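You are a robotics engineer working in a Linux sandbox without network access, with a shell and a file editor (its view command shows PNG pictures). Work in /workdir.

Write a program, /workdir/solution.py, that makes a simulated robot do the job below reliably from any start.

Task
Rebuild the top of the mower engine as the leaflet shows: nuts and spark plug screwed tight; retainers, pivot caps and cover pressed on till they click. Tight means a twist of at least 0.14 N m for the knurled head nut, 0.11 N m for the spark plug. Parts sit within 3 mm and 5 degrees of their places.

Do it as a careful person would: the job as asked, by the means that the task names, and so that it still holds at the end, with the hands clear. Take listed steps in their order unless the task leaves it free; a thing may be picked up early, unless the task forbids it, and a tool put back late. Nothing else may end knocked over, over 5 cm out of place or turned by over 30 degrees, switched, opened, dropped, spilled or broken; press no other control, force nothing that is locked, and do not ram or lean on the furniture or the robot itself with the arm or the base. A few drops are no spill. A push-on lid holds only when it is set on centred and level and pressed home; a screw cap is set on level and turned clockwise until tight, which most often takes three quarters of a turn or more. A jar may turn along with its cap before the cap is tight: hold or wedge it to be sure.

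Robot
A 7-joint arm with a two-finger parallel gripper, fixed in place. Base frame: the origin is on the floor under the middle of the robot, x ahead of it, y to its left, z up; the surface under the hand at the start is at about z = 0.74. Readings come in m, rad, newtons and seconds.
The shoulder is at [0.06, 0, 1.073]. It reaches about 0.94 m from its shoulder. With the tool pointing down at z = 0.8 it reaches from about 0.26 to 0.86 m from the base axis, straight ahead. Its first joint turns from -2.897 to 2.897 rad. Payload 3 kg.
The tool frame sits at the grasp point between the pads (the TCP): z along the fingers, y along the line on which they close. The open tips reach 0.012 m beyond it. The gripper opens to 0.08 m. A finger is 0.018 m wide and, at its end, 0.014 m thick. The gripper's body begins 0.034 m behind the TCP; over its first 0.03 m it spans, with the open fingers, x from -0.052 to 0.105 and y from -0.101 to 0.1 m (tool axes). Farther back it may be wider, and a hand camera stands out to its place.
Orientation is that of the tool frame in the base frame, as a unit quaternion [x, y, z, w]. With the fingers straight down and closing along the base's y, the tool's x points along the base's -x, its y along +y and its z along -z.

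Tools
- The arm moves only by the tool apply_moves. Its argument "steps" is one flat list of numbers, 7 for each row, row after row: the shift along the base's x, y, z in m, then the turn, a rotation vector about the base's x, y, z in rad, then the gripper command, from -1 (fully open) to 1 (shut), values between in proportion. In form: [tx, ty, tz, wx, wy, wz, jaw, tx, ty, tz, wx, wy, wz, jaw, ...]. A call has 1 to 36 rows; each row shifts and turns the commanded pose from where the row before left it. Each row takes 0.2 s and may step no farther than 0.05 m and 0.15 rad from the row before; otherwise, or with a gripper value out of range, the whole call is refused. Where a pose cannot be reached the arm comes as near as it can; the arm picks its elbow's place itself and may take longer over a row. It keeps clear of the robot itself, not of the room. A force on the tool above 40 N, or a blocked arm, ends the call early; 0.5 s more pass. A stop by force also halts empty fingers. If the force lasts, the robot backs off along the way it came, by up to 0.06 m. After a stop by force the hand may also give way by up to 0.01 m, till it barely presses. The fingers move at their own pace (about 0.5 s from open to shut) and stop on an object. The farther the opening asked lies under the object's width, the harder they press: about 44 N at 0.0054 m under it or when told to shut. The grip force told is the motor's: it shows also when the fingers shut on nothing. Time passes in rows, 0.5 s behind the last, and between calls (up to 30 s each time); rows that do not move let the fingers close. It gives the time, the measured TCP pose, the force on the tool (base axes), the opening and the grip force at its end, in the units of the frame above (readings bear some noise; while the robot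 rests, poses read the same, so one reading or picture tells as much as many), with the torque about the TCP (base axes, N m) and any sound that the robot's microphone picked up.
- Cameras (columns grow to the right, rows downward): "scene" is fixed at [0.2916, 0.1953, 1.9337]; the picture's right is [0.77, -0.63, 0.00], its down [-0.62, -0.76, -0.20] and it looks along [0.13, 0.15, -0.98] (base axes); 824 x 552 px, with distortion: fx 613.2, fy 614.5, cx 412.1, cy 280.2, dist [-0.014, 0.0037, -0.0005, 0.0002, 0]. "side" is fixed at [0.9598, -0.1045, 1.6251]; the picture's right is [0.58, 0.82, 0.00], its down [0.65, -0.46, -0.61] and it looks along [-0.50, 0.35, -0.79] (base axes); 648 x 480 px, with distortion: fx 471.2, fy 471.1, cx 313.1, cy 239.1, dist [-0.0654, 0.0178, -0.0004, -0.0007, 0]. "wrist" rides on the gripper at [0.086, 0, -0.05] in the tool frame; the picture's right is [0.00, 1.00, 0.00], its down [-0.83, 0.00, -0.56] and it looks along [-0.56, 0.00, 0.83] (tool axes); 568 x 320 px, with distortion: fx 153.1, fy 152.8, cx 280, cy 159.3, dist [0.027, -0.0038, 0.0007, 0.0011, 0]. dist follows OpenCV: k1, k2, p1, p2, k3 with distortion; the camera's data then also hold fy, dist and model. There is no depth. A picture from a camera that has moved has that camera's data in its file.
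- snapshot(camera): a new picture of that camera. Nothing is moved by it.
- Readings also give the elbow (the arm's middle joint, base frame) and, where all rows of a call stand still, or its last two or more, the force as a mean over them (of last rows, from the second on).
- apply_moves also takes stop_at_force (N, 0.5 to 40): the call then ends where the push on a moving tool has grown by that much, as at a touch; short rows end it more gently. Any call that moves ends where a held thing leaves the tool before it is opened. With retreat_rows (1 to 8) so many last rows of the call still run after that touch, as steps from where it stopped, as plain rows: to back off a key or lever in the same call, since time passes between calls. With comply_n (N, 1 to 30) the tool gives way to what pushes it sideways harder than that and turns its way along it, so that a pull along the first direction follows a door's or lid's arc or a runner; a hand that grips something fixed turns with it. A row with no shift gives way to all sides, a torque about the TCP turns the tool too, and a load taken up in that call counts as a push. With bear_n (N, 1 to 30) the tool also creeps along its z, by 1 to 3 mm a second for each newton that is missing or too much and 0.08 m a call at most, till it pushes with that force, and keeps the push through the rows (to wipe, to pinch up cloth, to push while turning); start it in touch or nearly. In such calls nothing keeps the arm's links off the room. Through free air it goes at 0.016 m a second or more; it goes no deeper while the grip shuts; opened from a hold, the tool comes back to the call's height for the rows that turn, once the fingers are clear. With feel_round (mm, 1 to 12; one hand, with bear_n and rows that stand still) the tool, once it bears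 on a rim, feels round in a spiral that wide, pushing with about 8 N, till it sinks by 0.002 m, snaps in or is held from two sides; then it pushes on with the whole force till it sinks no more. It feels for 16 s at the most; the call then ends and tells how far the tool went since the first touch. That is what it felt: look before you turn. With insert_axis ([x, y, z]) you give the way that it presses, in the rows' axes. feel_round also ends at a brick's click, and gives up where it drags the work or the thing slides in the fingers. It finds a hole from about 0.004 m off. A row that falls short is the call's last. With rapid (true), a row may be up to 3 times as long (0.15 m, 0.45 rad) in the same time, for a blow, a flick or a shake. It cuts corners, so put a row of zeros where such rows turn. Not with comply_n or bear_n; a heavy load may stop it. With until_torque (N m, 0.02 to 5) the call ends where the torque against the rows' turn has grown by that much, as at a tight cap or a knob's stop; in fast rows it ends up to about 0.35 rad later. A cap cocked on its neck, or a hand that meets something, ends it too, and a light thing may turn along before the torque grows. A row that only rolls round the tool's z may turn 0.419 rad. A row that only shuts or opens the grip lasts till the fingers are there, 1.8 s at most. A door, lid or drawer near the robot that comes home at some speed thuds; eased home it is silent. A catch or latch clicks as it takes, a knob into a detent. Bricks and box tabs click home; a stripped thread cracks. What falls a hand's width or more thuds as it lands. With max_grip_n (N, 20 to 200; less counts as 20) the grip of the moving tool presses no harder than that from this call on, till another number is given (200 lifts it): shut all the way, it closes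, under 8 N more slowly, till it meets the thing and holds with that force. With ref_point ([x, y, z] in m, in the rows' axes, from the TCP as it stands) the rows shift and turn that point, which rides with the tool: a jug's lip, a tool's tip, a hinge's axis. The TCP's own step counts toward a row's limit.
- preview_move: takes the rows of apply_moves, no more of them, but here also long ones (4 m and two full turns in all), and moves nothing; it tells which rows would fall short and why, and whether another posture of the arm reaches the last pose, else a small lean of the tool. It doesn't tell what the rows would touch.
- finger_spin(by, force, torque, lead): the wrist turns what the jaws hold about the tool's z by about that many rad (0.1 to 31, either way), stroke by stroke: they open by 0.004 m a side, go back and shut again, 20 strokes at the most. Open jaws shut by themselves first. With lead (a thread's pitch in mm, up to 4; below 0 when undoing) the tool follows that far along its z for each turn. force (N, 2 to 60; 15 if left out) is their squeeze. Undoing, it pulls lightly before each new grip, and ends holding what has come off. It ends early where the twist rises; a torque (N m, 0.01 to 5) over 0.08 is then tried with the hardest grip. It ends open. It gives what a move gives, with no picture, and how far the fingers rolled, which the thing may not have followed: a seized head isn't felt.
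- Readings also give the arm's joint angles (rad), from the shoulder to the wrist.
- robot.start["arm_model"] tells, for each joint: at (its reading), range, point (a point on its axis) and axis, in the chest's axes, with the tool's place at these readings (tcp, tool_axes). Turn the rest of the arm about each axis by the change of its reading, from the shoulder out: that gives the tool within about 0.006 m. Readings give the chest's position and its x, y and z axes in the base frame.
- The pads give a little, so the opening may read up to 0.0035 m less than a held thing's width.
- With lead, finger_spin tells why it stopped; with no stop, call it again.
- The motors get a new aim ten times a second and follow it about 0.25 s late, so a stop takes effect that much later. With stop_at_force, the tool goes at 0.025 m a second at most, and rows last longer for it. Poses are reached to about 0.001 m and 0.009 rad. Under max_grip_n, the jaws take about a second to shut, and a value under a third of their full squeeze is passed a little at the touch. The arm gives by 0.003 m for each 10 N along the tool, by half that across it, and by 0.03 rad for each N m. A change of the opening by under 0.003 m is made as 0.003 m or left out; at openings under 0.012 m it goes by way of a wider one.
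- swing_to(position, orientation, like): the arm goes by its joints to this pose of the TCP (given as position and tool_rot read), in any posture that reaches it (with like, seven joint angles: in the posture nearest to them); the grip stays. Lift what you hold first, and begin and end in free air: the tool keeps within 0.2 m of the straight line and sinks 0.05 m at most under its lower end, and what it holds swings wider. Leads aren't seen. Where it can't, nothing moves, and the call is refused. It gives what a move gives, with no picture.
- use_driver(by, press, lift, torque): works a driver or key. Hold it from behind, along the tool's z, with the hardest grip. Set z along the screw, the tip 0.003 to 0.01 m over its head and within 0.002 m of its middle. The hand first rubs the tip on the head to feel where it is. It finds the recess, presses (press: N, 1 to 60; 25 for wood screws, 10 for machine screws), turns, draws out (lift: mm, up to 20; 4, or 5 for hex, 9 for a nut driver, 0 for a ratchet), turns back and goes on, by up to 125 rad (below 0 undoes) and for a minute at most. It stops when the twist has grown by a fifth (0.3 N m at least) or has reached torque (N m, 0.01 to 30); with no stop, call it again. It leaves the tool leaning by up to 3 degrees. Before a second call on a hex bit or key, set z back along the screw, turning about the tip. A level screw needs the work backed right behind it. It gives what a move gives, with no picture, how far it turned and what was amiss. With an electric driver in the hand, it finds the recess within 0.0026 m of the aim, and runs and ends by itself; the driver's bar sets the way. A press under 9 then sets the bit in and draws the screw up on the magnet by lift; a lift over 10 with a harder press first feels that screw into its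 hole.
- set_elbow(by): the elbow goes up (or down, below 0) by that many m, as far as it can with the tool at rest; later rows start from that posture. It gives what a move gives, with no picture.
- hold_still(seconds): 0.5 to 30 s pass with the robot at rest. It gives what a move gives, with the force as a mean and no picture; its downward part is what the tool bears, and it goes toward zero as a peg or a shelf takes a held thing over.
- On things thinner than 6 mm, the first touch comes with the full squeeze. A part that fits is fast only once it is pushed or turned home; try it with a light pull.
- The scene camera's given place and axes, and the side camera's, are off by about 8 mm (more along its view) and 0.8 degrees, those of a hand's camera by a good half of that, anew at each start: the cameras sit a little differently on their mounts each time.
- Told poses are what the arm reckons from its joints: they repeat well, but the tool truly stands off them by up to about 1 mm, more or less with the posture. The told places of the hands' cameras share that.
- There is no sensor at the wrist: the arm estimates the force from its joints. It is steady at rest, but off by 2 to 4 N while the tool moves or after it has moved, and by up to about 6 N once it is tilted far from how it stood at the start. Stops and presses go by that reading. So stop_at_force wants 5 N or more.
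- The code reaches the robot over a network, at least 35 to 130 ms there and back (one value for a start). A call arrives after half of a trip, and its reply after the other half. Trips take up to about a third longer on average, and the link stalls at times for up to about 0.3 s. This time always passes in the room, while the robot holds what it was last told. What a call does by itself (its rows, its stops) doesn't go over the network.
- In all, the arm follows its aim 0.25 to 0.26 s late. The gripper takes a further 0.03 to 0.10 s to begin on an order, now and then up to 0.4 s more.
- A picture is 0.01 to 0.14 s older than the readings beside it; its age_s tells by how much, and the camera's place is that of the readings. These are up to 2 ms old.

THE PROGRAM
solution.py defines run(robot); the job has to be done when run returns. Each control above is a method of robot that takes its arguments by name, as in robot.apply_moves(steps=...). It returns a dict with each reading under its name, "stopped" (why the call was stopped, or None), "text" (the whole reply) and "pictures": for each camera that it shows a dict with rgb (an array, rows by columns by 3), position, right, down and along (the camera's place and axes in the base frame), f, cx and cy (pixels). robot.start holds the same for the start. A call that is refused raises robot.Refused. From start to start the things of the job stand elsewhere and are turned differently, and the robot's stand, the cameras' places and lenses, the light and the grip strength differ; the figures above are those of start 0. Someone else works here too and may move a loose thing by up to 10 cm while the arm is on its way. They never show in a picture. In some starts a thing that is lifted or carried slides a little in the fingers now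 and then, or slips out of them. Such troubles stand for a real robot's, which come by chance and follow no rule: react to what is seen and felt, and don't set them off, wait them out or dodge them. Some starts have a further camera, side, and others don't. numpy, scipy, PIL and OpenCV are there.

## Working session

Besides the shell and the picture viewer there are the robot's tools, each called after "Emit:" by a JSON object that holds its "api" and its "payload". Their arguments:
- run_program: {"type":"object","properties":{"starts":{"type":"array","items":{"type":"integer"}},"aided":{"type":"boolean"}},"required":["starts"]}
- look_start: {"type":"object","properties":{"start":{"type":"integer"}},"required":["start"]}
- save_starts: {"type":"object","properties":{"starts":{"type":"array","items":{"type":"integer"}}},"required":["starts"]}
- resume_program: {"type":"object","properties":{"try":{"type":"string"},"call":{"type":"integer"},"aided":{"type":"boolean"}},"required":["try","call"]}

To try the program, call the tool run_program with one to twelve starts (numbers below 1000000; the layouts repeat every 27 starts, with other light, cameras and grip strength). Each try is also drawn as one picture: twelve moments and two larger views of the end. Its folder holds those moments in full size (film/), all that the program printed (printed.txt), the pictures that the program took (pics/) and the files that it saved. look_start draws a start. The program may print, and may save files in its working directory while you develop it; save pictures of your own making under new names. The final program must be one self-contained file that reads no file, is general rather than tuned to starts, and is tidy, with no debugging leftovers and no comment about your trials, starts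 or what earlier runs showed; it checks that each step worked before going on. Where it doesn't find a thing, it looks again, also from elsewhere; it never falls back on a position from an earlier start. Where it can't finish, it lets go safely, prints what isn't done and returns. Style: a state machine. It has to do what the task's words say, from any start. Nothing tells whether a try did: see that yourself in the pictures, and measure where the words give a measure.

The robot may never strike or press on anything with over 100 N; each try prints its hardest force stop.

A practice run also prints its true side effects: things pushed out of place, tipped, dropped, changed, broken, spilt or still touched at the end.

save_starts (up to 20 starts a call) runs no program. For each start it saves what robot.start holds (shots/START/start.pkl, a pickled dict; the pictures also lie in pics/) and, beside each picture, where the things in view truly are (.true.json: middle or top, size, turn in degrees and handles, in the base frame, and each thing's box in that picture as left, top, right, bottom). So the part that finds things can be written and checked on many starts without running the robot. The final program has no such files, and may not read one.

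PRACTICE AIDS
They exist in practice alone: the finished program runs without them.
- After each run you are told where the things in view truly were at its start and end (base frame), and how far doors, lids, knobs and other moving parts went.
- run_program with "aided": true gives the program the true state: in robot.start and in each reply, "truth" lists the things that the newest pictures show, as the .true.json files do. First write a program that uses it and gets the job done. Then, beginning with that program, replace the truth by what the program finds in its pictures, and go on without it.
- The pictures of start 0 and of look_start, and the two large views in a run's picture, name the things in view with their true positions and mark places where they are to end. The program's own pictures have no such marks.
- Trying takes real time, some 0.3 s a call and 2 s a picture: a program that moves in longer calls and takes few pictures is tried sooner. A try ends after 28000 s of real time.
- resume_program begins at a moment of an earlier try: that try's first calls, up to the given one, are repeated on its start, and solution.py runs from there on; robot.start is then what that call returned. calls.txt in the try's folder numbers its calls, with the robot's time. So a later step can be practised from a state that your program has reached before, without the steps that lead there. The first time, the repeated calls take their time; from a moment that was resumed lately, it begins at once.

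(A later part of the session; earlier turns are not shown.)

```bash
cd /workdir; cat src/j_skills.py; cat dev/trailer.py; cat dev/lib.py
```

```text
# ------------------------------------------------------------------------------------------------
# Mounting the parts
# ------------------------------------------------------------------------------------------------

@dataclass(eq=False)
class Step:
    kind: Kind
    place: tuple        # of the part's origin, in the frame of the head or else of the deck
    turns: tuple        # yaws that it may have there; for round parts, the tool's bearings
    lift: float         # how far above its place it is lined up
    opening: float      # of the fingers when they let go
    sweep: float = 0.0  # degrees by which the tool turns it clockwise at one go

    @property
    def on_head(self):
        return self.kind not in (GASKET, HEAD, NUT)


HEAD_TOP = 35.5
TIGHT = 0.22        # N m: more than nuts and plug need, less than the pads slip at
STEPS = [Step(GASKET, (0, 0, 1.5), (0,), 62, 10), Step(HEAD, (0, 0, HEAD_TOP), (0,), 52, 76),
         Step(NUT, (-48, 33, HEAD_TOP), (218, 38), 34, 24, 98),
         Step(NUT, (48, -33, HEAD_TOP), (220, 190, 250, 160, 280), 34, 24, 165),
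         Step(NUT, (48, 33, HEAD_TOP), (240, 60), 34, 24, 98),
         Step(NUT, (-48, -33, HEAD_TOP), (220, 190, 250, 160, 280), 34, 24, 165),
         Step(PLUG, (0, PLUG_Y, -12), (140, 155, 125, 70, 85, 55, 110, 170, 40, 95), 36, 30, 35),
         *[Step(SPRING, (x, 0, 0), (90 - 45 * np.sign(x), 270 - 45 * np.sign(x)), 56, 24) for x in SIDES],
         *[Step(RETAINER, (x, 0, 20), (90 - 45 * np.sign(x), 270 - 45 * np.sign(x)), 36, 24) for x in SIDES],
         *[Step(ROD, (x, ROD_Y, 30.5 - ROD_LENGTH), (90, 270), 150, 12) for x in SIDES],
         *[Step(ROCKER, (x, POST_Y, 30.5), (0, 180), 30, 19) for x in SIDES],
         *[Step(CAP, (x, POST_Y, 34.2), (180, 0), 26, 20) for x in SIDES],
         Step(COVER, (0, 26.8, 0), (0, 180), 64, 80)]


class Fitter(Scooper):
    """Knows how each kind of part is mounted, fastened and checked."""

    def __init__(self, robot):
        super().__init__(robot)
        self.fast = False       # whether the part of the present step is known to hold

    def base(self, step):
        if not step.on_head:
            return self.deck
        heads = [thing.pose for thing in self.mounted if thing.kind is HEAD]
        return heads[0] if heads else self.deck.raised(HEAD_TOP)

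    def tool_at(self, step, load, yaw):
        """The tool pose that has the load in its place."""
        place, held = self.base(step).moved(*step.place, yaw), load.pose.inverse()
        if step.kind.round or step.kind in (ROD, PLUG):
            place = place.moved(yaw=-bearing(held.R))
        return place @ held

    def plan_mount(self, step, load, gap):
        """(yaw, spot above the place) from which the load can be mounted, or None."""
        planner = self.planner
        near = () if step.kind is PLUG else self.mounted + self.all_of(BLOCK)
        axis = self.base(step)(*step.place)
        tops = {self.tool_at(step, load, yaw * DEG).raised(step.lift): yaw * DEG for yaw in step.turns}

        def suits(top, joints):
            down = top.raised(-step.lift + 4 * (step.kind is PLUG))
            path = [down.spun(-share * step.sweep * DEG, axis) for share in np.linspace(0, 1, 5)]
            return planner.passes(top, joints, path, step.opening, near) is not None

        spot = planner.first(list(tops), gap, load, suits)
        return spot and (tops[spot.pose], spot)

    def usable(self, step):
        """A test of whether a grasp lets the hand mount the part."""
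        known = {}

        def test(grasp):
            load = Thing(step.kind, grasp.held.inverse())
            key = tuple(np.round(self.tool_at(step, load, 0).points(100 * np.eye(3)), 4).flat)
            if key not in known:
                known[key] = self.plan_mount(step, load, grasp.width)
            return known[key]

        return test

    def measure_head(self, view):
        head, = [thing for thing in self.mounted if thing.kind is HEAD]
        hiding = [thing for thing in self.mounted if thing.kind not in (HEAD, GASKET)]
        if self.load:
            hiding.append(Thing(self.load.kind, view.hand @ self.load.pose))
        found = fit([view.without(solids_of(hiding))], head_drawing, head.pose,
                    (0.002, 0.002, 0.0005, 0, 0, 0.03), (4, 3, 2, 1.5))
        note("head", match=found.match, seen=found.seen, at=self.deck.local(found.pose.p), yaw=(found.pose.yaw - self.deck.yaw) / DEG)
        if found.match > 0.5 and found.seen > 0.3:
            head.pose = Pose(np.r_[found.pose.p[:2], head.pose.p[2]], found.pose.R)
        return found

    def measure_load(self, view):
        """Sees whether the load has slid down between the fingers."""
        load, pose = self.load, view.hand @ self.load.pose
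        held, *slid = (fit([view], load.kind.drawing, pose.raised(-slide), (0.0003, 0.0003, 0.002, 0, 0, 0), (3, 2, 1.5))
                       for slide in range(0, 13, 3))
        found = max(slid, key=lambda found: found.match)
        note("load", load.kind.name, held=held.match, match=found.match, seen=found.seen, slide=(pose.p - found.pose.p)[2] / MM)
        if found.match > max(held.match + 0.15, 0.6):
            load.pose = view.hand.inverse() @ pose.raised((found.pose.p - pose.p)[2] / MM)

    def line_up(self, step):
        """Brings the load above its place and measures both; returns the tool's pose at the place."""
        plan = self.plan_mount(step, self.load, self.arm.gap)
        if plan is None:
            raise Trouble(f"the {step.kind.name} cannot be brought to its place")
        yaw, spot = plan
        self.travel(spot)
        view = self.arm.look()
        if step.kind not in (GASKET, ROD):
            self.measure_load(view)
        if step.on_head and step.kind is not COVER:
            self.measure_head(view)
        return self.tool_at(step, self.load, yaw)

    def lower(self, goal, careful, newtons=6.0):
        """Lowers the load till it rests, slowly from a height (mm) on; returns how high it rests."""
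        arm = self.arm
        arm.settle(goal.raised(self.above(goal)), 15)
        for _ in range(3):
            height = self.above(goal)
            arm.touch(goal.raised(-5), newtons, careful + 8)
            note("lower", above=self.above(goal), off=goal.local(arm.pose.p)[:2], force=arm.force)
            if arm.dropped:
                raise Trouble(f"the {self.load.kind.name} slipped out of the fingers")
            if self.above(goal) < 2.5 or height - self.above(goal) < 1.5:
                break
        return self.above(goal)

    def feel_in(self, goal, newtons, **options):
        """Feels round for the hole or the pin that the load has missed."""
        clicked = self.arm.press(newtons, feel_round=3, **options)
        note("feel", above=self.above(goal), off=goal.local(self.arm.pose.p), clicked=clicked)
        return clicked

    def is_fast(self):
        """Tries the load with a light pull."""
        arm = self.arm
        start = arm.aim
        before = arm.pose.p[2]
        arm.follow([start.raised(3)], 1)
        risen = (arm.pose.p[2] - before) / MM
        note("pull", risen=risen, force=arm.force)
        arm.follow([start], 1)
        return risen < 1.5

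    def leave(self, step, pose=None):
        """Lets go of the mounted load and draws back."""
        thing = self.let_go(step.opening)
        thing.pose = pose or Pose(self.base(step)(*step.place), thing.pose.level().R)
        self.mounted.append(thing)
        self.arm.glide(self.arm.pose.shifted(-self.arm.pose.R[:, 2] * 50 * MM), step=12)
        return thing

    # Parts that are only set in place

    def mount_gasket(self, step):
        arm = self.arm
        goal = self.line_up(step)
        for x, y in [(0, 0)] + [(radius * np.cos(a), radius * np.sin(a)) for radius, count in ((1.2, 6), (2.4, 10))
                                for a in np.arange(count) * 2 * np.pi / count]:
            there = goal.shifted(self.deck.R @ [x, y, 0] * MM)
            arm.settle(there.raised(np.clip(self.above(goal) + 4, 48, step.lift)), 15)
            if not arm.touch(there.raised(18), 5):
                break
            note("gasket stop", x=x, y=y, above=self.above(goal))
        else:
            raise Trouble("the gasket does not go over the studs")
        thing = self.let_go(step.opening)
        thing.pose = self.deck.moved(*step.place)
        self.mounted.append(thing)
        arm.glide(arm.aim.shifted(-arm.aim.R[:, 2] * 40 * MM), step=5)

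    def mount_head(self, step):
        goal = self.line_up(step)
        if self.lower(goal, 48, 9) > 3:
            self.feel_in(goal, 10)
            self.arm.touch(self.arm.aim.raised(-self.above(goal) - 4), 9)
        if self.above(goal) > 3:
            raise Trouble("the head does not go down over the studs")
        self.leave(step)

    def mount_spring(self, step):
        goal = self.line_up(step)
        if self.lower(goal, 34) > 12:
            raise Trouble("the spring does not go over the valve")
        self.leave(step)

    def mount_rod(self, step):
        goal = self.line_up(step)
        if self.lower(goal, ROD_LENGTH - 30.5 + 8) > 90:
            self.feel_in(goal, 6)
            self.arm.touch(self.arm.aim.raised(-self.above(goal) - 4), 6)
        if self.above(goal) > 55:
            raise Trouble("the push rod does not go into its hole")
        self.leave(step)

    def mount_rocker(self, step):
        goal = self.line_up(step)
        if self.lower(goal, 20) > 2.5:
            self.feel_in(goal, 6)
        if self.above(goal) > 2.5:
            raise Trouble("the rocker does not go over its post")
        self.leave(step)

    # Parts that click home

    def mount_push_fit(self, step):
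        arm, name = self.arm, step.kind.name
        goal = self.line_up(step)
        height = self.lower(goal, {RETAINER: 14, CAP: 17, COVER: 58}[step.kind], 7)
        clicked = arm.snapped
        if height > 3.5:
            clicked |= self.feel_in(goal, 24)
        if self.above(goal) > 3.5:
            raise Trouble(f"the {name} does not go on")
        clicked = clicked or arm.press(24) or arm.press(30)
        note("pressed", above=self.above(goal), clicked=clicked, force=arm.force)
        arm.follow([arm.aim.raised(arm.force[2] / 2.5)], 3)
        arm.aim = arm.pose
        if not clicked and not self.is_fast():
            raise Trouble(f"the {name} does not click home")
        self.fast = True
        self.leave(step)

    def fasten_push_fit(self, step, thing):
        """Presses a part home with the finger tips, after it has got away from between them."""
        arm, top = self.arm, max(high[2] for _, high, _ in step.kind.boxes)
        home = Pose(thing.pose(z=top + 12), pointing(self.base(step).yaw + step.turns[0] * DEG))
        self.come_down_on(home.raised(16), 9)
        arm.touch(home, 7)
        if self.above(home) > 3.5 or not (arm.press(24) or arm.press(30) or self.above(home) < 0.8):
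            raise Trouble(f"the {step.kind.name} does not click home")
        arm.glide(arm.aim.raised(50), step=12)

    # Parts that are screwed

    def start_thread(self, step, goal):
        """Turns the load clockwise under a light push till its thread has caught."""
        arm, axis = self.arm, self.base(step)(*step.place)
        for _ in range(3):
            start = arm.aim
            arm.follow([start.raised(-1).spun(-share * step.sweep * DEG, axis) for share in np.linspace(0, 1, 4)])
            arm.follow([arm.aim.raised(1)])
            if self.is_fast():
                return
            arm.follow([start.raised(2).spun(-share * step.sweep * DEG, axis) for share in np.linspace(1, 0, 4)])
            arm.touch(start.raised(-4), 5)
        raise Trouble(f"the {step.kind.name}'s thread does not catch")

    def screw(self, start, sweep, opening, strokes):
        """Turns a part clockwise, hold after hold; True once it has borne TIGHT three times running."""
        arm, stalls = self.arm, 0
        self.come_down_on(start, opening)
        for k in range(strokes):
            arm.grip(arm.SHUT)
            start = arm.centred(start)
            held = arm.gap > 8
            arm.send(arm.rolls(start, -sweep, arm.SHUT), until_torque=TIGHT)
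            if not held or arm.gap < 8 or (arm.stopped and not arm.stalled):
                raise Trouble("the fingers lost their hold while screwing")
            start = arm.centred(start)
            gone = wrap(bearing(start.R) - bearing(arm.pose.R) - sweep / 2) + sweep / 2
            stalls = stalls + 1 if arm.stalled and (gone < 45 * DEG or not stalls) else 0
            note("stall", k, gone=gone / DEG, gap=arm.gap, twist=arm.twist) if arm.stalled else None
            arm.grip(opening)
            if stalls == 3:
                return True
            if not arm.send(arm.rolls(start.spun(-gone), gone, opening)):
                raise Trouble("the fingers met something while screwing")
            arm.learn()
        return False

    def come_down_on(self, tool, opening):
        """Brings the open fingers round a part on the engine."""
        arm = self.arm
        if np.linalg.norm(arm.pose.p - tool.p) > 16 * MM:
            spot = self.planner.first([tool.raised(55)], opening)
            if spot is None:
                raise Trouble("a part on the engine cannot be reached from above")
            self.travel(spot, opening)
        arm.opening = opening
        arm.settle(tool.raised(max(self.above(tool), 0)))
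        if self.above(tool) > 2 and arm.touch(tool, 8, 30):
            raise Trouble("the fingers met something on their way down to the engine")
        arm.settle(tool)

    def mount_nut(self, step):
        goal = self.line_up(step)
        if not 4 < self.lower(goal, 13, 5) < 15:
            raise Trouble("the nut does not meet its stud")
        self.start_thread(step, goal)
        self.let_go(step.opening)
        self.mounted.append(Thing(NUT, Pose(self.deck(*step.place), turn(UP, bearing(goal.R)))))

    def fasten_nut(self, step, nut):
        start = Pose(nut.pose(z=25), pointing(nut.pose.yaw))
        if not self.screw(start, step.sweep * DEG, step.opening, int(10 * 360 / step.sweep)):
            raise Trouble("the nut does not come tight")
        self.arm.glide(self.arm.aim.raised(50), step=12)

    def mount_plug(self, step):
        arm = self.arm
        goal = self.line_up(step)
        if self.lower(goal, 20, 5) > 8:
            self.feel_in(goal, 8, insert_axis=[0.0, 0.0, -1.0])
        if self.above(goal) > 8:
            raise Trouble("the spark plug does not go into its hole")
        self.start_thread(step, goal)
        self.leave(step)

    def fasten_plug(self, step, plug):
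        """Runs the plug down by its insulator and tightens it by its hexagon, between the valves."""
        planner, sweep = self.planner, 80 * DEG
        tops = [Pose(plug.pose(z=106), pointing(self.base(step).yaw + yaw * DEG)) for yaw in (130, 310)]
        spot = planner.first(tops, 30, suits=lambda top, joints: planner.passes(
            top, joints, [top.raised(-69), top.raised(-69).spun(-sweep)], 30, self.mounted) is not None)
        if spot is None:
            raise Trouble("the spark plug cannot be reached from above")
        self.travel(spot, 22)
        self.measure_head(self.arm.look())
        plug.pose = self.base(step).moved(*step.place)
        self.screw(Pose(plug.pose(z=51), spot.pose.R), sweep, 20, 12)
        if not self.screw(Pose(plug.pose(z=37), spot.pose.R), sweep, 29, 24):
            raise Trouble("the spark plug does not come tight")
        self.arm.glide(self.arm.aim.raised(60), step=12)

    def mount(self, step):
        skills = {GASKET: self.mount_gasket, HEAD: self.mount_head, NUT: self.mount_nut, PLUG: self.mount_plug,
                  SPRING: self.mount_spring, ROD: self.mount_rod, ROCKER: self.mount_rocker}
        skills.get(step.kind, self.mount_push_fit)(step)

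    def fasten(self, step):
        skills = {NUT: self.fasten_nut, PLUG: self.fasten_plug, RETAINER: self.fasten_push_fit,
                  CAP: self.fasten_push_fit, COVER: self.fasten_push_fit}
        if step.kind in skills and not self.fast:
            skills[step.kind](step, self.mounted[-1])
        self.fast = True

    def inspect(self, step):
        """Looks, from several sides if need be, whether the last part is at its place."""
        thing, arm = self.mounted[-1], self.arm
        drawing = rod_top_drawing if step.kind is ROD else step.kind.drawing
        target = thing.pose(z=ROD_LENGTH * (step.kind is ROD))
        for yaw in (90, 270, 0, 180) if step.kind in (GASKET, HEAD) or not self.fast else (None, 90, 270, 0):
            view = arm.look() if yaw is None else self.view_from(
                [arm.viewpoint(target, self.deck.yaw + (yaw + more) * DEG, 0, 175) for more in (0, -30, 30)])
            for height in () if view is None else (0,) if self.fast else (0, 3, 6, 9):
                found = fit([view], drawing, thing.pose.raised(height), ROUND if step.kind.round else FLAT, (4, 3, 2, 1.5))
                note("inspect", step.kind.name, yaw, height, match=found.match, seen=found.seen, at=thing.pose.local(found.pose.p), turn=wrap(found.pose.yaw - thing.pose.yaw) / DEG, share=colour_share(view, thing))
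                if found.match > 0.55 and apart(found.pose.p, thing.pose.p) < 3.5:
                    if step.kind is HEAD:
                        self.measure_head(view)
                    return True
        return False




# ---- development only
import sys as _sys
_sys.path.insert(0, '/workdir/dev')
import devkit as _dk
_dk.G = globals()
note, checkpoint, run = _dk.note, _dk.checkpoint, _dk.run
import glob,os,sys,pickle
sys.path.insert(0,'/workdir/dev')
_src=''.join(open(f).read() for f in sorted(glob.glob('/workdir/src/*.py')))
open('/workdir/tmp/_all.py','w').write(_src)
exec(compile(_src,'/workdir/tmp/_all.py','exec'))
from u import load,truth,grid
def handof(r): return Pose(r['position'],Rotation.from_quat(r['tool_rot']).as_matrix())
def u8(a): return np.clip(a,0,255).astype(np.uint8)
def label(im,t,xy=(4,16),c=(255,255,0),s=.55): cv2.putText(im,str(t),tuple(int(v) for v in xy),0,s,c,1,cv2.LINE_AA); return im
from rec import views as rawviews
def getviews(run,tag=None,mount=None):
    return [View(p,mount,handof(r),r['finger_gap']*1000) for t,r,p in rawviews(run) if tag is None or t==tag]
def overlay(v,drawing,pose,half=90,size=400,c=(0,0,0)):
    cw=pose(*c); eye=v.camera.p; d=np.linalg.norm(cw-eye); az=(cw-eye)/d; ax=unit(v.camera.R[:,0]-az*(az@v.camera.R[:,0])); ay=np.cross(az,ax)
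    a=(np.arange(size)-(size-1)/2)*2*half*MM/size; U,W=np.meshgrid(a,a)
    im=u8(cv2.remap(v.rgb,v.pixels(cw+U[...,None]*ax+W[...,None]*ay).astype(np.float32),None,cv2.INTER_CUBIC))
    if drawing:
        X=pose.points(drawing(pose.local(eye))[:,:3])-eye
        for q in np.stack([X@ax,X@ay],1)/(X@az)[:,None]*d*size/2/(half*MM)+(size-1)/2: cv2.circle(im,tuple(int(t*16) for t in q),14,(0,255,0),-1,cv2.LINE_AA,4)
    return im
SURVEY={}
for _d in sorted(glob.glob('/workdir/runs/03[789]_*')+glob.glob('/workdir/runs/040_*')):
    _s=int(_d.split('start')[1])
    if _s not in (30,40,41): SURVEY[_s%27]=os.path.basename(_d)
def alltruth(L):
    T={}
    for s in (L,L+27):
        if os.path.exists(f'/workdir/shots/{s}'):
            for t in truth(s): T[(t['name'],tuple(np.round(t['centre'],2)))]=t
    return list(T.values())
def calib(L):
    p,R,m=pickle.load(open('/workdir/tmp/cal.pkl','rb'))[L]; return Pose(p,R),m
def survey(L,tags=('survey','over')):
    deck,m=calib(L); return deck,[v for t in tags for v in getviews(SURVEY[L],t,m)]
def plane(deck,x0,x1,y0,y1,z,step):
    X,Y=np.meshgrid(np.arange(x0,x1,step),np.arange(y1,y0,-step)); return deck.points(np.stack([X,Y,X*0+z],-1))
def things(L):
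    K={k.name:k for k in (BLOCK,LEAFLET,HOLDER)+LOOSE}
    return [Thing(K[n],Pose(p,R)) for n,p,R in pickle.load(open(f'/workdir/tmp/things{L}.pkl','rb'))]
import devkit
devkit.G=globals(); note=devkit.note; checkpoint=lambda job:None
KINDS={k.name:k for k in list(globals().values()) if isinstance(k,Kind)}
def rundir(run): return sorted(glob.glob(f'/workdir/runs/{run}*'))[-1]
def loadjob(run,call):
    f=sorted(glob.glob(rundir(run)+'/ck/%04d_*'%call))[0]; return pickle.load(open(f,'rb'))
def shots(run):
    out=[]
    for t,r,p in rawviews(run):
        c=r['ctx']; v=View(p,c and c['mount'],handof(r),r['finger_gap']*1000); v.tag=t; v.call=r['call']; v.truth=r['truth']
        if c:
            v.deck=c['deck'] and Pose(*c['deck']); v.load=c['load'] and Thing(KINDS[c['load'][0]],Pose(*c['load'][1:])); v.step=STEPS[-c['step']] if c['step'] else None
            v.things=[Thing(KINDS[n],Pose(a,b)) for n,a,b,m in c['things']]; v.mounted=[t for t,e in zip(v.things,c['things']) if e[3]]
        out.append(v)
    return out
def full(v,drawing=None,pose=None,k=2.5):
    im=cv2.resize(u8(v.rgb),None,fx=k,fy=k,interpolation=cv2.INTER_CUBIC)
    if drawing:
        for q in v.pixels(pose.points(drawing(pose.local(v.camera.p))[:,:3])): cv2.circle(im,tuple(int(t*16) for t in (q+.5)*k-.5),20,(0,255,0),-1,cv2.LINE_AA,4)
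    return im
```

```bash
cd /workdir; cat src/c_view.py src/d_fit.py
```

```text
# ------------------------------------------------------------------------------------------------
# Pictures
# ------------------------------------------------------------------------------------------------

class View:
    """One picture with its lens and place. mount is the camera's offset from its told place."""

    def __init__(self, picture, mount=None, hand=None, gap=80.0):
        self.rgb = np.asarray(picture["rgb"], np.float32)
        self.height, self.width = self.rgb.shape[:2]
        self.focal = np.array([picture["f"], picture.get("fy", picture["f"])])
        self.centre = np.array([picture["cx"], picture["cy"]])
        self.lens = np.array(picture.get("dist", np.zeros(5)), float)
        axes = np.transpose([picture[k] for k in ("right", "down", "along")])
        self.told = Pose(picture["position"], Rotation.from_matrix(axes).as_matrix())
        self.mount = np.zeros(6) if mount is None else mount
        self.hand, self.gap = hand, gap
        self.widest = 1.08 * np.linalg.norm([self.width, self.height] / self.focal) / 2
        self.cache = {}

    @property
    def camera(self):
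        return self.told @ Pose(self.mount[:3], turn(self.mount[3:], 1))

    def pixels(self, points, camera=None):
        """Where the points show; those outside the lens's field go far off the picture."""
        d = (camera or self.camera).local(points)
        xy = d[..., :2] / np.maximum(d[..., 2:], 1e-3)
        r = np.sum(xy * xy, -1, keepdims=True)
        outside = r > self.widest ** 2
        r = np.minimum(r, self.widest ** 2)
        k1, k2, p1, p2, k3 = self.lens
        bent = (xy * (1 + r * (k1 + r * (k2 + r * k3)) + 2 * xy[..., :1] * p2 + 2 * xy[..., 1:] * p1)
                + r * [p2, p1])
        return np.where(outside, xy / np.maximum(1, abs(xy).max(-1, keepdims=True) / 20), bent) * self.focal + self.centre

    def rays(self, pixels):
        matrix = np.array([[self.focal[0], 0, self.centre[0]], [0, self.focal[1], self.centre[1]],
                           [0, 0, 1]])
        xy = cv2.undistortPoints(np.asarray(pixels, float).reshape(-1, 1, 2), matrix, self.lens)
        return unit(np.c_[xy[:, 0], np.ones(len(xy))] @ self.camera.R.T)

    def on_plane(self, pixels, z):
        rays, eye = self.rays(pixels), self.camera.p
        return eye + rays * ((z - eye[2]) / np.minimum(rays[:, 2:], -1e-3))

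    def sample(self, image, pixels, border=0.0):
        at = np.asarray(pixels, np.float32)
        flat = at.reshape(-1, at.shape[-2] if at.ndim > 2 else 1, 2)
        got = cv2.remap(image, flat, None, cv2.INTER_LINEAR, borderValue=(border,) * 4)
        return got.reshape(at.shape[:-1] + image.shape[2:])

    def paint(self, mask, points, value=0.0, grow=0):
        """Fills the outline of a convex set of points."""
        a, b = np.triu_indices(len(points), 1)
        share = np.linspace(0, 1, 9)[:, None, None]
        points = (points[a] * share + points[b] * (1 - share)).reshape(-1, 3)
        points = points[self.camera.local(points)[:, 2] > 5]
        if len(points) > 2:
            hull = cv2.convexHull(np.int32(self.pixels(points) * 16))
            cv2.fillConvexPoly(mask, hull, value, shift=4)
            if grow:
                cv2.polylines(mask, [hull], True, value, 2 * grow, shift=4)

    @property
    def open(self):
        """1 where the picture shows the room, 0 at its border and on the robot's own fingers."""
        if "open" not in self.cache:
            mask = np.zeros((self.height, self.width), np.float32)
            mask[3:-3, 3:-3] = 1
            if self.hand is not None:
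                for side, piece in itertools.product((-1, 1), FINGER_OUTLINE):
                    corners = (piece + [0, self.gap / 2, 0]) * [1, side, 1]
                    self.paint(mask, self.hand.points(corners), grow=1)
                mask[int(self.pixels(self.hand(24, 0, -34))[1]) - 6:] = 0
            self.cache["open"] = mask
        return self.cache["open"]

    @property
    def tint(self):
        """Redness, blueness and lightness as logarithms, zero for the table's wood."""
        if "tint" not in self.cache:
            r, g, b = np.moveaxis(np.log(self.rgb + 6), 2, 0)
            tint = np.dstack([r - g, b - g, (r + g) / 2])
            wood = (tint[..., 0] > 0.12) & (tint[..., 0] < 0.35) & (tint[..., 1] < -0.33)
            base = np.median(tint[wood], axis=0) if wood.mean() > 0.02 else (0.22, -0.43, 5.1)
            self.cache["tint"] = (tint - base).astype(np.float32)
        return self.cache["tint"]

    def coloured(self, *names):
        """1 where the nearest of the COLOURS is one of these."""
        if "colour" not in self.cache:
            self.cache["colour"] = np.argmin([np.sum(((self.tint - tint) * [1, 1, 0.3]) ** 2, -1)
                                              for tint in COLOURS.values()], 0)
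        return np.float32([name in names for name in COLOURS])[self.cache["colour"]]

    def clear_of(self, solids):
        """Like open, but also 0 where one of the solids stands in the way."""
        mask = self.open.copy()
        for solid in solids:
            self.paint(mask, solid.corners(), grow=1)
        return mask

    def without(self, solids):
        """The same picture, with what these solids cover left out."""
        view = copy(self)
        view.cache = dict(self.cache, open=self.clear_of(solids))
        return view


COLOURS = {"wood": (0, 0, 0), "shade": (0.02, -0.02, -0.6), "pale": (-0.04, 0.16, 0.05),
           "grey": (-0.2, 0.36, 0), "black": (-0.16, 0.35, -1.2), "blue": (-0.32, 0.72, -1.1),
           "brass": (0.08, -0.5, -0.3), "copper": (0.36, -0.2, -0.35), "red": (0.5, 0.06, -0.45)}


FINGER_OUTLINE = [box_points((-9.5, 0, -7), (9.5, 14.5, 12.5)),
                  np.vstack([box_points((-10, 7, -7), (10, 15, -6)),
                             box_points((-11, 12, -36), (11, 28, -34))])]


class Sheet:
    """A square grid of points on a level plane, on which pictures are laid out from above."""

    def __init__(self, views, middle, half, step, hiding=()):
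        self.views, self.middle, self.step = views, np.array(middle, float), step
        self.size = 2 * int(half / step) + 1
        self.points = self.point(*np.indices((self.size, self.size)))
        self.layers = []
        for view in views:
            pixels = view.pixels(self.points)
            distance = np.linalg.norm(self.points - view.camera.p, axis=-1)
            steep = (view.camera.p[2] - self.middle[2]) / distance
            weight = view.sample(view.clear_of(hiding), pixels) * (steep > 0.4) / distance ** 3
            self.layers.append((view, pixels, np.float32(weight)))
        self.weight = sum(weight for _, _, weight in self.layers)
        self.seen = np.float32(self.weight > 0)

    def point(self, i, j):
        offset = np.stack(np.broadcast_arrays(i - self.size // 2, j - self.size // 2, 0), -1)
        return self.middle + offset * self.step * MM

    def blend(self, image_of):
        return sum(view.sample(image_of(view), pixels) * weight
                   for view, pixels, weight in self.layers) / (self.weight + 1e-9)

    def share(self, *colours):
        return self.blend(lambda view: view.coloured(*colours))

    def mean(self, image, stencil):
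        """The mean of the image under the stencil at each cell, and how much of it is in sight."""
        stencil = np.float32(stencil) / np.sum(stencil)
        seen = cv2.filter2D(self.seen, -1, stencil, borderType=cv2.BORDER_CONSTANT)
        return cv2.filter2D(image, -1, stencil, borderType=cv2.BORDER_CONSTANT) / (seen + 1e-3), seen

    def offsets(self, reach):
        """Offsets (mm) of the cells of a stencil from its middle."""
        cells = np.arange(-int(reach / self.step) - 1, int(reach / self.step) + 2) * self.step
        return np.stack(np.meshgrid(cells, cells, [0.0], indexing="ij"), -1)[:, :, 0]


# ------------------------------------------------------------------------------------------------
# Fitting a drawing to pictures. A drawing is a function of the eye's place in the part's frame. It
# gives rows of point, outward direction, tangent and sign (+1: lighter outside, 0: any contrast).
# ------------------------------------------------------------------------------------------------

def edge_rows(points, outward, tangent, sign):
    points = np.atleast_2d(points)
    return np.column_stack([points, np.broadcast_to(outward, points.shape),
                            np.broadcast_to(tangent, points.shape), np.full(len(points), sign)])


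def ring(x, y, z, radius, count=24):
    angle = np.arange(count) * 2 * np.pi / count
    return np.c_[x + radius * np.cos(angle), y + radius * np.sin(angle), np.full(count, z)]


def circle(x, y, z, radius, count, sign):
    outward = ring(0, 0, 0, 1, count)
    return edge_rows(ring(x, y, z, radius, count), outward, np.cross(UP, outward), sign)


def line(a, b, outward, count, sign):
    share = (np.arange(count)[:, None] + 0.5) / count
    return edge_rows(a + share * np.subtract(b, a), outward, unit(np.subtract(b, a)), sign)


def frame(x0, x1, y0, y1, z, corner, count, sign=0):
    """The straight parts of a rectangle's outline."""
    return np.vstack([line((x0 + corner, y0, z), (x1 - corner, y0, z), (0, -1, 0), count, sign),
                      line((x0 + corner, y1, z), (x1 - corner, y1, z), (0, 1, 0), count, sign),
                      line((x0, y0 + corner, z), (x0, y1 - corner, z), (-1, 0, 0), count, sign),
                      line((x1, y0 + corner, z), (x1, y1 - corner, z), (1, 0, 0), count, sign)])


def rounded(x0, x1, y0, y1, z, corner, count):
    """A rectangle's whole outline with its round corners."""
    arcs = circle(0, 0, z, corner, 16, 0)[np.arange(16) % 4 > 0]
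    arcs[:, :2] += np.where(arcs[:, :2] > 0, [x1 - corner, y1 - corner], [x0 + corner, y0 + corner])
    return np.vstack([frame(x0, x1, y0, y1, z, corner, count), arcs])


def flanks(x, y, radius, bottom, top, eye, count):
    """The two side edges of an upright cylinder."""
    toward = np.arctan2(eye[1] - y, eye[0] - x)
    spread = np.arccos(min(radius / np.hypot(eye[0] - x, eye[1] - y), 0.99))
    return np.vstack([line((x, y, bottom) + radius * out, (x, y, top) + radius * out, out, count, 0)
                      for out in (heading(toward - spread), heading(toward + spread))])


def turned(*profile):
    """Points on a solid of revolution round z, from (radius, z) pairs."""
    return np.vstack([ring(0, 0, z, radius) for radius, z in profile])


def slab(x0, x1, y0, y1, z0, z1, corner):
    """Points on a box with rounded upright edges."""
    return np.vstack([ring(x, y, z, corner, 16) for x in (x0 + corner, x1 - corner)
                      for y in (y0 + corner, y1 - corner) for z in (z0, z1)])


def outline(bodies, eye, spacing, sign=0):
    """The silhouette of a union of convex bodies, each given as points."""
    ahead = unit(np.vstack(bodies).mean(0) - eye)
    across = unit(np.cross(ahead, np.eye(3)[np.argmin(abs(ahead))]))
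    basis = np.c_[across, np.cross(ahead, across)]

    def flat(points):
        return np.float32(1000 * ((points - eye) @ basis) / ((points - eye) @ ahead)[:, None])

    hulls = [body[cv2.convexHull(flat(body), returnPoints=False)[:, 0]] for body in bodies]
    rows = []
    for hull in hulls:
        steps = np.roll(hull, -1, 0) - hull
        ends = np.cumsum(np.linalg.norm(np.cross(steps, unit(hull - eye)), axis=1)) + 1e-9
        along = np.arange(spacing / 2, ends[-1], spacing)
        k = np.searchsorted(ends, along)
        points = hull[k] + steps[k] * (1 - (ends[k] - along) / np.diff(ends, prepend=0)[k])[:, None]
        outward = unit(np.cross(steps[k], points - eye))
        outward *= np.sign(np.sum(outward * (points - hull.mean(0)), 1))[:, None]
        free = np.ones(len(points), bool)
        for other in (flat(h) for h in hulls if h is not hull):
            free &= [cv2.pointPolygonTest(other, tuple(map(float, q)), False) < 0
                     for q in flat(points + 0.5 * outward)]
        rows.append(edge_rows(points, outward, unit(steps[k]), sign)[free])
    return np.vstack(rows)


def edge_normals(view, pose, rows, camera=None):
    """Each row's pixel and the outward direction of its edge in the picture."""
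    at, out, along = view.pixels(pose.points(np.stack(
        [rows[:, :3], rows[:, :3] + 0.1 * rows[:, 3:6], rows[:, :3] + 0.1 * rows[:, 6:9]])), camera)
    normal = unit((along - at)[:, ::-1] * [-1, 1])
    return at, normal * np.sign(np.sum((out - at) * normal, 1))[:, None]


def edge_strength(change, sign):
    return np.where(sign == 0, np.linalg.norm(change, axis=-1) / 1.73, change.mean(-1) * sign)


def find_edges(view, pose, rows, reach, camera):
    """The strongest edge within reach (pixels) of each row: pixel, normal and weight."""
    at, normal = edge_normals(view, pose, rows, camera)
    offsets = np.arange(-reach - 1.5, reach + 1.51, 0.25)
    probes = at[:, None] + offsets[:, None] * normal[:, None]
    profile = view.sample(view.rgb, probes)
    slope = ndimage.gaussian_filter1d(profile, 1.8, axis=1, order=1)[:, 5:-5] * 4
    strength = edge_strength(slope, rows[:, 9:]) * 100 / (profile.mean((1, 2))[:, None] + 30)
    k = np.argmax(strength * (1 - 0.3 * (offsets[5:-5] / reach) ** 2), 1)
    k = np.clip(k, 1, strength.shape[1] - 2)
    a, b, c = (strength[np.arange(len(k)), k + i] for i in (-1, 0, 1))
    shift = offsets[5:-5][k] + 0.25 * np.clip(0.5 * (a - c) / np.minimum(a - 2 * b + c, -1e-6), -2, 2)
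    seen = view.sample(view.open, probes[:, [5, len(offsets) // 2, -6]]).min(1) > 0.99
    found = seen & (b > 2) & (b > 0.97 * np.maximum(a, c))
    return at + normal * shift[:, None], normal, found * np.minimum(b / 9, 1), seen


def contrast(view, poses, rows, colour=""):
    """How well the picture shows the drawing's edges, and its colour inside them, at many poses."""
    sides = np.stack([rows[:, :3] - rows[:, 3:6] * 2, rows[:, :3] + rows[:, 3:6] * 2])
    at = view.pixels(np.array([pose.points(sides) for pose in poses]))
    inner, outer = np.moveaxis(view.sample(view.rgb, at), 1, 0)
    own = view.sample(view.coloured(colour), at)
    strength = edge_strength(outer - inner, rows[:, 9]) / ((outer + inner).mean(-1) / 2 + 30)
    return np.mean((np.clip(strength / 0.2, -0.5, 1) + own[:, 0] - own[:, 1])
                   * view.sample(view.open, at).min(1), 1)


FLAT = (0.02, 0.02, 0, 0, 0, 0.3)
FLAT_ANY_HEIGHT = (0.02, 0.02, 0.02, 0, 0, 0.3)
FREE = (0.02, 0.02, 0.02, 0.2, 0.2, 0.3)
ROUND = (0.02, 0.02, 0, 0, 0, 0)


@dataclass
class Fit:
    pose: Pose
    match: float    # share of the edges in sight that lie where the drawing has them
    seen: float     # share of the drawing that is in sight
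    mount: np.ndarray


def fit(views, drawing, pose, freedom, reaches=(5, 3, 2, 1.5), axes=np.eye(3), calibrate=False):
    """Moves pose till the drawing lies on the pictures' edges.

    freedom is how far it is expected to shift along and turn about the given axes (0: not at
    all). With calibrate the offset of the camera on its mount is found along with it.
    """
    count = len(views)
    spread = np.r_[freedom, np.full(6, 0.01 * calibrate), np.tile(np.repeat([3e-4, 6e-4], 3), count)]
    spread = np.maximum(spread, 1e-8)
    x = np.zeros(len(spread))

    def placed(x):
        return Pose(pose.p + axes @ x[:3], turn(axes @ x[3:6], 1) @ pose.R)

    def camera(x, i):
        offset = views[i].mount + x[6:12] + x[12 + 6 * i:18 + 6 * i]
        return views[i].told @ Pose(offset[:3], turn(offset[3:], 1))

    def misses(x, i):
        at, normal = edges[i][:2]
        return np.sum((views[i].pixels(placed(x).points(rows[i][:, :3]), camera(x, i)) - at) * normal, 1)

    for reach in reaches:
        rows = [drawing(placed(x).local(view.camera.p)) for view in views]
        edges = [find_edges(view, placed(x), rows[i], reach, camera(x, i))
                 for i, view in enumerate(views)]
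        slopes = []
        for i in range(count):
            here, slope = misses(x, i), np.zeros((len(rows[i]), len(x)))
            for j in np.flatnonzero(spread[:6] > 1e-8).tolist() + list(range(6, 12)):
                slope[:, j] = (misses(x + 1e-6 * np.eye(len(x))[j], i) - here) / 1e-6
            slope[:, 12 + 6 * i:18 + 6 * i] = slope[:, 6:12]
            slopes.append(slope)
        slope, trust = np.vstack(slopes), np.concatenate([e[2] for e in edges])
        miss = np.concatenate([misses(x, i) for i in range(count)])
        for width in np.array([1, 0.7, 0.5, 0.35, 0.35]) * reach:
            weight = trust / (1 + (miss / width) ** 2) ** 2 / 0.35 ** 2
            step = -np.linalg.solve(slope.T @ (slope * weight[:, None]) + np.diag(spread ** -2.0),
                                    slope.T @ (weight * miss) + x / spread ** 2)
            x, miss = x + step, miss + slope @ step
    seen = np.concatenate([e[3] for e in edges])
    return Fit(placed(x), np.sum((abs(miss) < 0.7) & (trust > 0)) / max(seen.sum(), 1), seen.mean(),
               views[0].mount + x[6:12])
```

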